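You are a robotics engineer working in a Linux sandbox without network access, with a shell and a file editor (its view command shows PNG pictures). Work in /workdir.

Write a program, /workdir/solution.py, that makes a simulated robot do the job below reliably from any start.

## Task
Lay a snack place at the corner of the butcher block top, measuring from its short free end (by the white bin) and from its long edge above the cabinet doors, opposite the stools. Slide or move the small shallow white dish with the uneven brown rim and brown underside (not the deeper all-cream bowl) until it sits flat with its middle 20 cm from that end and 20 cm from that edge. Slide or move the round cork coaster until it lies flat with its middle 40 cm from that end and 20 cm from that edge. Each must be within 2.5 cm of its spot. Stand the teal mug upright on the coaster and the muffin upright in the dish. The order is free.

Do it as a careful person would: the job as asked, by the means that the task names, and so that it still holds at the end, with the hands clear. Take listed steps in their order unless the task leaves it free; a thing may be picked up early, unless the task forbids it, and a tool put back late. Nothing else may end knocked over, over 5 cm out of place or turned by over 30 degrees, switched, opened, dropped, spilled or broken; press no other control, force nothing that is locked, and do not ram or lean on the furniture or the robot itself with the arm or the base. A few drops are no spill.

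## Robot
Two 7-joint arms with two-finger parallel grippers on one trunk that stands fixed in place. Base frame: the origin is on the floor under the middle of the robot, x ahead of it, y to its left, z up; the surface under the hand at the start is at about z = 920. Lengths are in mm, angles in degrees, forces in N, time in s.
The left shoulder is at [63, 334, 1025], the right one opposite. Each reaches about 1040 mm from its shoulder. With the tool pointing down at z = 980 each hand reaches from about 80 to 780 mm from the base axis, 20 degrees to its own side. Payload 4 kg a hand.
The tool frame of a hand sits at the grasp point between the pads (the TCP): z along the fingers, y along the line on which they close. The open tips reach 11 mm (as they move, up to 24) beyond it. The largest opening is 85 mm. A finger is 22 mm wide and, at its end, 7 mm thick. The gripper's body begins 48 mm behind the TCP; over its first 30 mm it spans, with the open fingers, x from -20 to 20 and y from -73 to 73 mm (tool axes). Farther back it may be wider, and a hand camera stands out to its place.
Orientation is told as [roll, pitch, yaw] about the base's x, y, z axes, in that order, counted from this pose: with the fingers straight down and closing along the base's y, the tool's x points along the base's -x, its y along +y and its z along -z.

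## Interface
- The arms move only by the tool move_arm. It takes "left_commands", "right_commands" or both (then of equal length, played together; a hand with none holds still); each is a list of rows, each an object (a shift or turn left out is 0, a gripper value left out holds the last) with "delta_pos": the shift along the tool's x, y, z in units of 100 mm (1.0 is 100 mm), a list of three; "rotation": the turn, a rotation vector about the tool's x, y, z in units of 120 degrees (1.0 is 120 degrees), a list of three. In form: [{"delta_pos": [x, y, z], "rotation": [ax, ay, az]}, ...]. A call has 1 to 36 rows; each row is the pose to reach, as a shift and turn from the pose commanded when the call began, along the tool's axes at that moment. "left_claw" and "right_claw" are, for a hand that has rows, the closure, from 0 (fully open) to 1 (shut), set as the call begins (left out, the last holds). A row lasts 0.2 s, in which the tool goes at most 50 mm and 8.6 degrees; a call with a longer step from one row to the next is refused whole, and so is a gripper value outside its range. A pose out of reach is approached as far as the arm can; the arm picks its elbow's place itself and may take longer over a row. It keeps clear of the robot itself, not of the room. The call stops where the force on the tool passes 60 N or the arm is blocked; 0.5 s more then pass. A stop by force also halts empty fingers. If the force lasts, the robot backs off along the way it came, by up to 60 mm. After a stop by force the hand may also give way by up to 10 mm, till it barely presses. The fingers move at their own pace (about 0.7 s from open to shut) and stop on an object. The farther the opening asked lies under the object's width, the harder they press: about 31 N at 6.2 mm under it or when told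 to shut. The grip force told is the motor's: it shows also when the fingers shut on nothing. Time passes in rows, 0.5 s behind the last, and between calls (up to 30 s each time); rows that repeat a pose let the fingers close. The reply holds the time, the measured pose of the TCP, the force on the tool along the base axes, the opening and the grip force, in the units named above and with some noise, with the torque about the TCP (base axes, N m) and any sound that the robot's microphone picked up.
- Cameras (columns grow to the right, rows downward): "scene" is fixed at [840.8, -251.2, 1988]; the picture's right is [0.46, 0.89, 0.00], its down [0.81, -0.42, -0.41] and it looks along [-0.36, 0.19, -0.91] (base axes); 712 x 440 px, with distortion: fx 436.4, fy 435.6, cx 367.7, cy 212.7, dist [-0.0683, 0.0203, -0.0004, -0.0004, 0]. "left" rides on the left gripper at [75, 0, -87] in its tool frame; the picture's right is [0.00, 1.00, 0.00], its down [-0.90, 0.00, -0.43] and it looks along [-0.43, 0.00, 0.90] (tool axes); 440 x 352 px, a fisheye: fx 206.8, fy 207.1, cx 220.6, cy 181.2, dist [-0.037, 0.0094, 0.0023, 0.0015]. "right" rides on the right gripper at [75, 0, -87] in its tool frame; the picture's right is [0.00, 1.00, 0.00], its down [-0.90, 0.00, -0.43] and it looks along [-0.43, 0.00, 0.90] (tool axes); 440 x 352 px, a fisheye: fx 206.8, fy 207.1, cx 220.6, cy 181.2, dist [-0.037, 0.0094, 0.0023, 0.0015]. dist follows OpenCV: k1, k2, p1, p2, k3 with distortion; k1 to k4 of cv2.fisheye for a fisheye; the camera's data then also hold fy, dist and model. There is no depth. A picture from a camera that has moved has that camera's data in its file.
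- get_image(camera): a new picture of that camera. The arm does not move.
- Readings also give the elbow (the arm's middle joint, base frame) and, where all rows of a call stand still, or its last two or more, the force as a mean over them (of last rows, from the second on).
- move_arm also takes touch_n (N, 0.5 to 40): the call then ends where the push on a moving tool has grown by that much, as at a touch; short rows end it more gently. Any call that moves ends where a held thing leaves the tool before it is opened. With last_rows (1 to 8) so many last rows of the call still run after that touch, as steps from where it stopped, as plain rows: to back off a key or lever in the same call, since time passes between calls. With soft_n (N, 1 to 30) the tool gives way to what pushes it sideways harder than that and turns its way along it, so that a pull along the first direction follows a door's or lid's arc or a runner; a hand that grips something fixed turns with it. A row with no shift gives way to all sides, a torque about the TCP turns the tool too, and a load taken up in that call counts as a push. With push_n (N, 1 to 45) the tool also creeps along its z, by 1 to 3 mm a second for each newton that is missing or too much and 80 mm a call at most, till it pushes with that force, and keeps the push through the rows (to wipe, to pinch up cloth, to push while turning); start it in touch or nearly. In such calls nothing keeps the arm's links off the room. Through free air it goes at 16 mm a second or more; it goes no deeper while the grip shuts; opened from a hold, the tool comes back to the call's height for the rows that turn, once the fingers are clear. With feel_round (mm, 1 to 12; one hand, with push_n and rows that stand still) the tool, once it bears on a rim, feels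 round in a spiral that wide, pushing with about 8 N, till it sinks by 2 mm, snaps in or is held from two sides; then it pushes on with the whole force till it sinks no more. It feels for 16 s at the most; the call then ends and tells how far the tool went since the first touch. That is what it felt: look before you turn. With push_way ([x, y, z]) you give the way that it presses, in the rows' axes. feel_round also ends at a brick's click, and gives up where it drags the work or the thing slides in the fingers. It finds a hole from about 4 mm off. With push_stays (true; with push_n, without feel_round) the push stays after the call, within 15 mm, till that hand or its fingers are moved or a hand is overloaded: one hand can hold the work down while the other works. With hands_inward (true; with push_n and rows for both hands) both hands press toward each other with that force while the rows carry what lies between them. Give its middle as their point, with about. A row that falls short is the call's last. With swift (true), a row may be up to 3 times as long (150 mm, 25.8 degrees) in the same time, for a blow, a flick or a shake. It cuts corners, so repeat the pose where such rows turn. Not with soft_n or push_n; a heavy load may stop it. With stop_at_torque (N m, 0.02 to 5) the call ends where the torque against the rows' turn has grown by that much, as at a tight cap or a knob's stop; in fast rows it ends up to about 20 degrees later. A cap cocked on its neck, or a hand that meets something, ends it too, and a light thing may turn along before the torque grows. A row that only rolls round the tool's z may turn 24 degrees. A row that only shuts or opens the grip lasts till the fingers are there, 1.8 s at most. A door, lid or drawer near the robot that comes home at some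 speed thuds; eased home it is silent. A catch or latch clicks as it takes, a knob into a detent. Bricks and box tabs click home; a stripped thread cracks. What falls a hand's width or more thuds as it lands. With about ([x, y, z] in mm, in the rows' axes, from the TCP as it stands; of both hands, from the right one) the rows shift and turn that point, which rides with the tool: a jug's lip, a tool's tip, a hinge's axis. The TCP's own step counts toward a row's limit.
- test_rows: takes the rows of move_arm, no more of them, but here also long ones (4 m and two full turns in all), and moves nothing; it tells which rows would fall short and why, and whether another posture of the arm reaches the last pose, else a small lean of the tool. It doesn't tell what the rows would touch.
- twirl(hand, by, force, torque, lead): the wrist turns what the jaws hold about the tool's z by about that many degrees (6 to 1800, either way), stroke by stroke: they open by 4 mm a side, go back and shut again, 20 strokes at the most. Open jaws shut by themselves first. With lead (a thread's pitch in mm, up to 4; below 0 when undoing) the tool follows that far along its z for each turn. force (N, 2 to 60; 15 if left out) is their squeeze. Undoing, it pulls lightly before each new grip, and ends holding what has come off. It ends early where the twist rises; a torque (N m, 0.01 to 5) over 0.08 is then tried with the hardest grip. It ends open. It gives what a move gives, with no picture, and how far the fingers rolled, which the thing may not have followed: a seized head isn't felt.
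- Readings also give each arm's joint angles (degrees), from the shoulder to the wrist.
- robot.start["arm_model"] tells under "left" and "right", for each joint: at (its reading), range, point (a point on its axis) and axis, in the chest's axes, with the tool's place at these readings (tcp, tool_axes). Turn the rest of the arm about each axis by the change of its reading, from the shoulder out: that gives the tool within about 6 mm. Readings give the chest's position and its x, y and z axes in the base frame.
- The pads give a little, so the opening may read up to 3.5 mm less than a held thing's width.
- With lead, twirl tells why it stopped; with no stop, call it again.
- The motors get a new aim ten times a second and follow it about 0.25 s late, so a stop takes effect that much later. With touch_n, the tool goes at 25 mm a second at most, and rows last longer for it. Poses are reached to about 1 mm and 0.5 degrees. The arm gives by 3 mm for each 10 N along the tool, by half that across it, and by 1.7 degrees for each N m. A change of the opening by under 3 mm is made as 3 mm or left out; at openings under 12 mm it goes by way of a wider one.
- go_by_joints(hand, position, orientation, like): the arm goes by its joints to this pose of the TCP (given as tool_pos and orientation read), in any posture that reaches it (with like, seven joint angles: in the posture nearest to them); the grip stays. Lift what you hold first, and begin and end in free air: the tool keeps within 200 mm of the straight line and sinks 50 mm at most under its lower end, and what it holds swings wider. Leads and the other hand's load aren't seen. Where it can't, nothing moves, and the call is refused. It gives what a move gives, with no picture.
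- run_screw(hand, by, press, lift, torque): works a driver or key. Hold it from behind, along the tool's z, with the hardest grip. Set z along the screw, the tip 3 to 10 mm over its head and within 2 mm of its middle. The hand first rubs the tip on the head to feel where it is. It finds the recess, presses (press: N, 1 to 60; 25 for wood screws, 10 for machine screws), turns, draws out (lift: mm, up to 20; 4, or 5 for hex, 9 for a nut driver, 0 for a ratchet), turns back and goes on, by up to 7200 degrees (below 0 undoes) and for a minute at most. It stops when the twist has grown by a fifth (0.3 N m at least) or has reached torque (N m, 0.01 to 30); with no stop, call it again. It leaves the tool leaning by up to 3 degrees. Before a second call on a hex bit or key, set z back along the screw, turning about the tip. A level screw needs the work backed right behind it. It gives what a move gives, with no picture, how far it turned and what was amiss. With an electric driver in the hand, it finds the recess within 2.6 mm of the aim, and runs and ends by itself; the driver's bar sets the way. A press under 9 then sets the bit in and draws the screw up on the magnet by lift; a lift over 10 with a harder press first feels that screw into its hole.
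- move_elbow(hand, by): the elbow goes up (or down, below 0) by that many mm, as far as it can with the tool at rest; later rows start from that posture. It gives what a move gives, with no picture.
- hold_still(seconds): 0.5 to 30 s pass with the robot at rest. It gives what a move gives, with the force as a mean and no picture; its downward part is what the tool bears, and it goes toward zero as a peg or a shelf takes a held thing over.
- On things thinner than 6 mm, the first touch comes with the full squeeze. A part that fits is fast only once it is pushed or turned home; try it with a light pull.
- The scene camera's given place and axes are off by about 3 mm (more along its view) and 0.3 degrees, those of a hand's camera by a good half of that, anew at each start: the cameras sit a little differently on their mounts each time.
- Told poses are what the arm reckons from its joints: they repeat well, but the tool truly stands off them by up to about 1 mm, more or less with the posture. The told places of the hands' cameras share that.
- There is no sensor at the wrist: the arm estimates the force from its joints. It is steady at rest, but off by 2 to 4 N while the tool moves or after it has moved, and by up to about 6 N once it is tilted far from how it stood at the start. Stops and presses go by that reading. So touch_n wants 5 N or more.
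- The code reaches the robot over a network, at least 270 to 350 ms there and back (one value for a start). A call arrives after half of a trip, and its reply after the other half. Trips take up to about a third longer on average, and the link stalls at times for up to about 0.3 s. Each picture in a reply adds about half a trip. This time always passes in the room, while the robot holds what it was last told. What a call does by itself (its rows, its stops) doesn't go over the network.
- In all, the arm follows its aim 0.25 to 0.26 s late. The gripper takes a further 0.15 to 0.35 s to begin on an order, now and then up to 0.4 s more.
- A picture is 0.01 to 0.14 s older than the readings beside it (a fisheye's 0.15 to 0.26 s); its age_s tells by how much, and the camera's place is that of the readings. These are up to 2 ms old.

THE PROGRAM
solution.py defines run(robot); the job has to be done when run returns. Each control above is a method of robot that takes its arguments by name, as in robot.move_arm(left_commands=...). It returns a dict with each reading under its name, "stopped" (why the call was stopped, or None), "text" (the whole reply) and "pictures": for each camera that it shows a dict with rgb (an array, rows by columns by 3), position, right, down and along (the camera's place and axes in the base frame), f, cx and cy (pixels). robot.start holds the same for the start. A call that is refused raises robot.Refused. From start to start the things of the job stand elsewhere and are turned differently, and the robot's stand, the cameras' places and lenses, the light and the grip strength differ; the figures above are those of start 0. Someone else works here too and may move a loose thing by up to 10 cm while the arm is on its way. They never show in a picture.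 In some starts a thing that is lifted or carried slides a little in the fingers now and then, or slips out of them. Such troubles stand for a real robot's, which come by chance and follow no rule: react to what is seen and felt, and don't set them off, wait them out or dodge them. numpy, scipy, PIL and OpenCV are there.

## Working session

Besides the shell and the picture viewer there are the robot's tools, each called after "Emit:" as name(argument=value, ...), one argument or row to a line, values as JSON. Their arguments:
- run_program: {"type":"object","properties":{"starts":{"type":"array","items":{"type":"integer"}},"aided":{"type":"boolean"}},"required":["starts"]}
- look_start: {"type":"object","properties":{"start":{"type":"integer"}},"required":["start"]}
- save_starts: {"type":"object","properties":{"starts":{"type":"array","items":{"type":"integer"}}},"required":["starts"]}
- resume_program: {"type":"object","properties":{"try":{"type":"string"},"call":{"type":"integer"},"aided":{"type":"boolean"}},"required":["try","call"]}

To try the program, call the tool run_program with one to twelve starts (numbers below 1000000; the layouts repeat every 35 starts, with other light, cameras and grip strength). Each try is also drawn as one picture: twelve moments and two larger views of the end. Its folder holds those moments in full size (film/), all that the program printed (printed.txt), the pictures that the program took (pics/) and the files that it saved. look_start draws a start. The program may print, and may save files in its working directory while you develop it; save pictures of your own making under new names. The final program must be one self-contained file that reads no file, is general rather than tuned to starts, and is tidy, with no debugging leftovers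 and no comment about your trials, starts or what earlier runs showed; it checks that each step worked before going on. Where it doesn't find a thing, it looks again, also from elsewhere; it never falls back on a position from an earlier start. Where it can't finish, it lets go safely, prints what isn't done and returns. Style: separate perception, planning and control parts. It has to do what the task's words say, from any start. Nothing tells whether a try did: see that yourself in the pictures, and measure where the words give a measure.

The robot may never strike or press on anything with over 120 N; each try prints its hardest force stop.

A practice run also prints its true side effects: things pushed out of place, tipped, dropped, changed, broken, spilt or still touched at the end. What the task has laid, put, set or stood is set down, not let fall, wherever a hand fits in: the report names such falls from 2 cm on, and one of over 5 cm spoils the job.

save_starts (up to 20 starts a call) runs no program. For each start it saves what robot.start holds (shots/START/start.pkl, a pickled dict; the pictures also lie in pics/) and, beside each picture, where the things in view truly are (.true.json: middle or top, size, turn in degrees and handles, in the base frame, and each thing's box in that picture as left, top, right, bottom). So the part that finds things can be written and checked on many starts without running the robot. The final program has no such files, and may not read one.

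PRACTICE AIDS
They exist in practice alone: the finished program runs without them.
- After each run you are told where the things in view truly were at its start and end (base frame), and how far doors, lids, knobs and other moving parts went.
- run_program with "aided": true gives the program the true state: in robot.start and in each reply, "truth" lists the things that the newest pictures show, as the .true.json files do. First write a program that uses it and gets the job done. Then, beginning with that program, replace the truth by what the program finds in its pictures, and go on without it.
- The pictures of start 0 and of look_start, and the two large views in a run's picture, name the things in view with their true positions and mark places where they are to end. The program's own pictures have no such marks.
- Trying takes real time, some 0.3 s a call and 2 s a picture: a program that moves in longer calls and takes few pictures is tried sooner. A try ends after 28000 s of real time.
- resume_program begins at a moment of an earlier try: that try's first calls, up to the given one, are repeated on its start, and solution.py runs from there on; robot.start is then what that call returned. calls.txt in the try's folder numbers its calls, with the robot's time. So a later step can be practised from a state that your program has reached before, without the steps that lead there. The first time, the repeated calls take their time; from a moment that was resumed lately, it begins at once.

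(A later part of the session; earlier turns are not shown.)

View /workdir/dev/ends2.png

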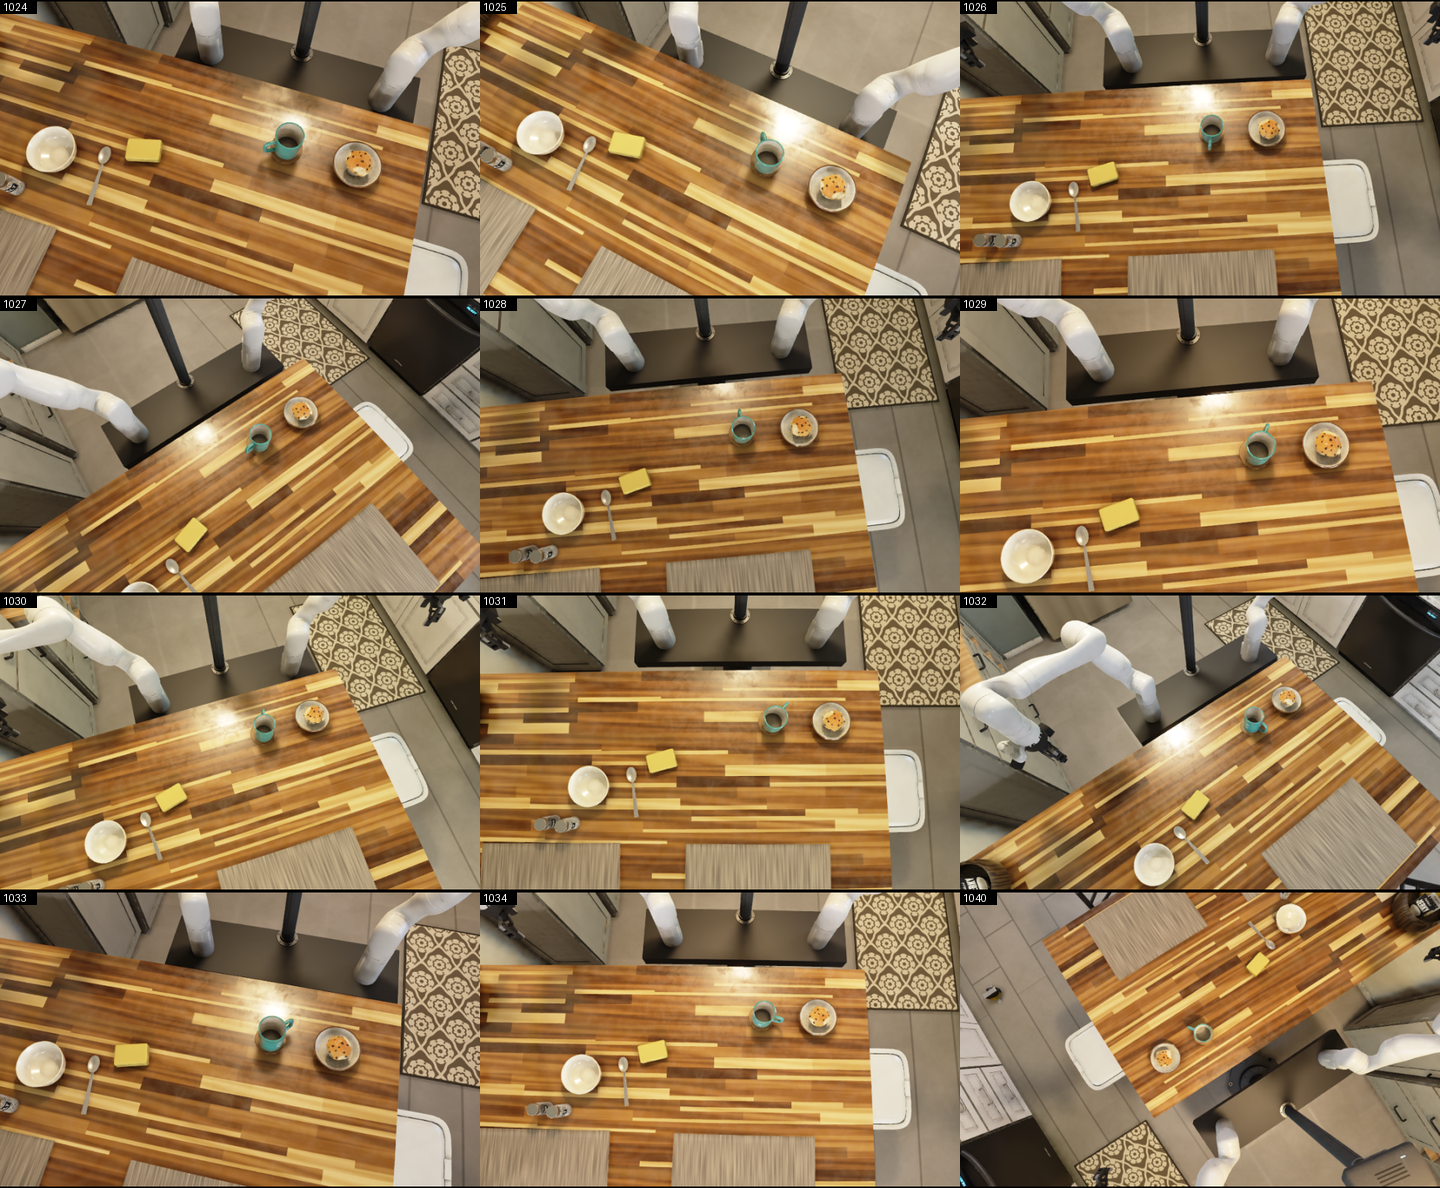

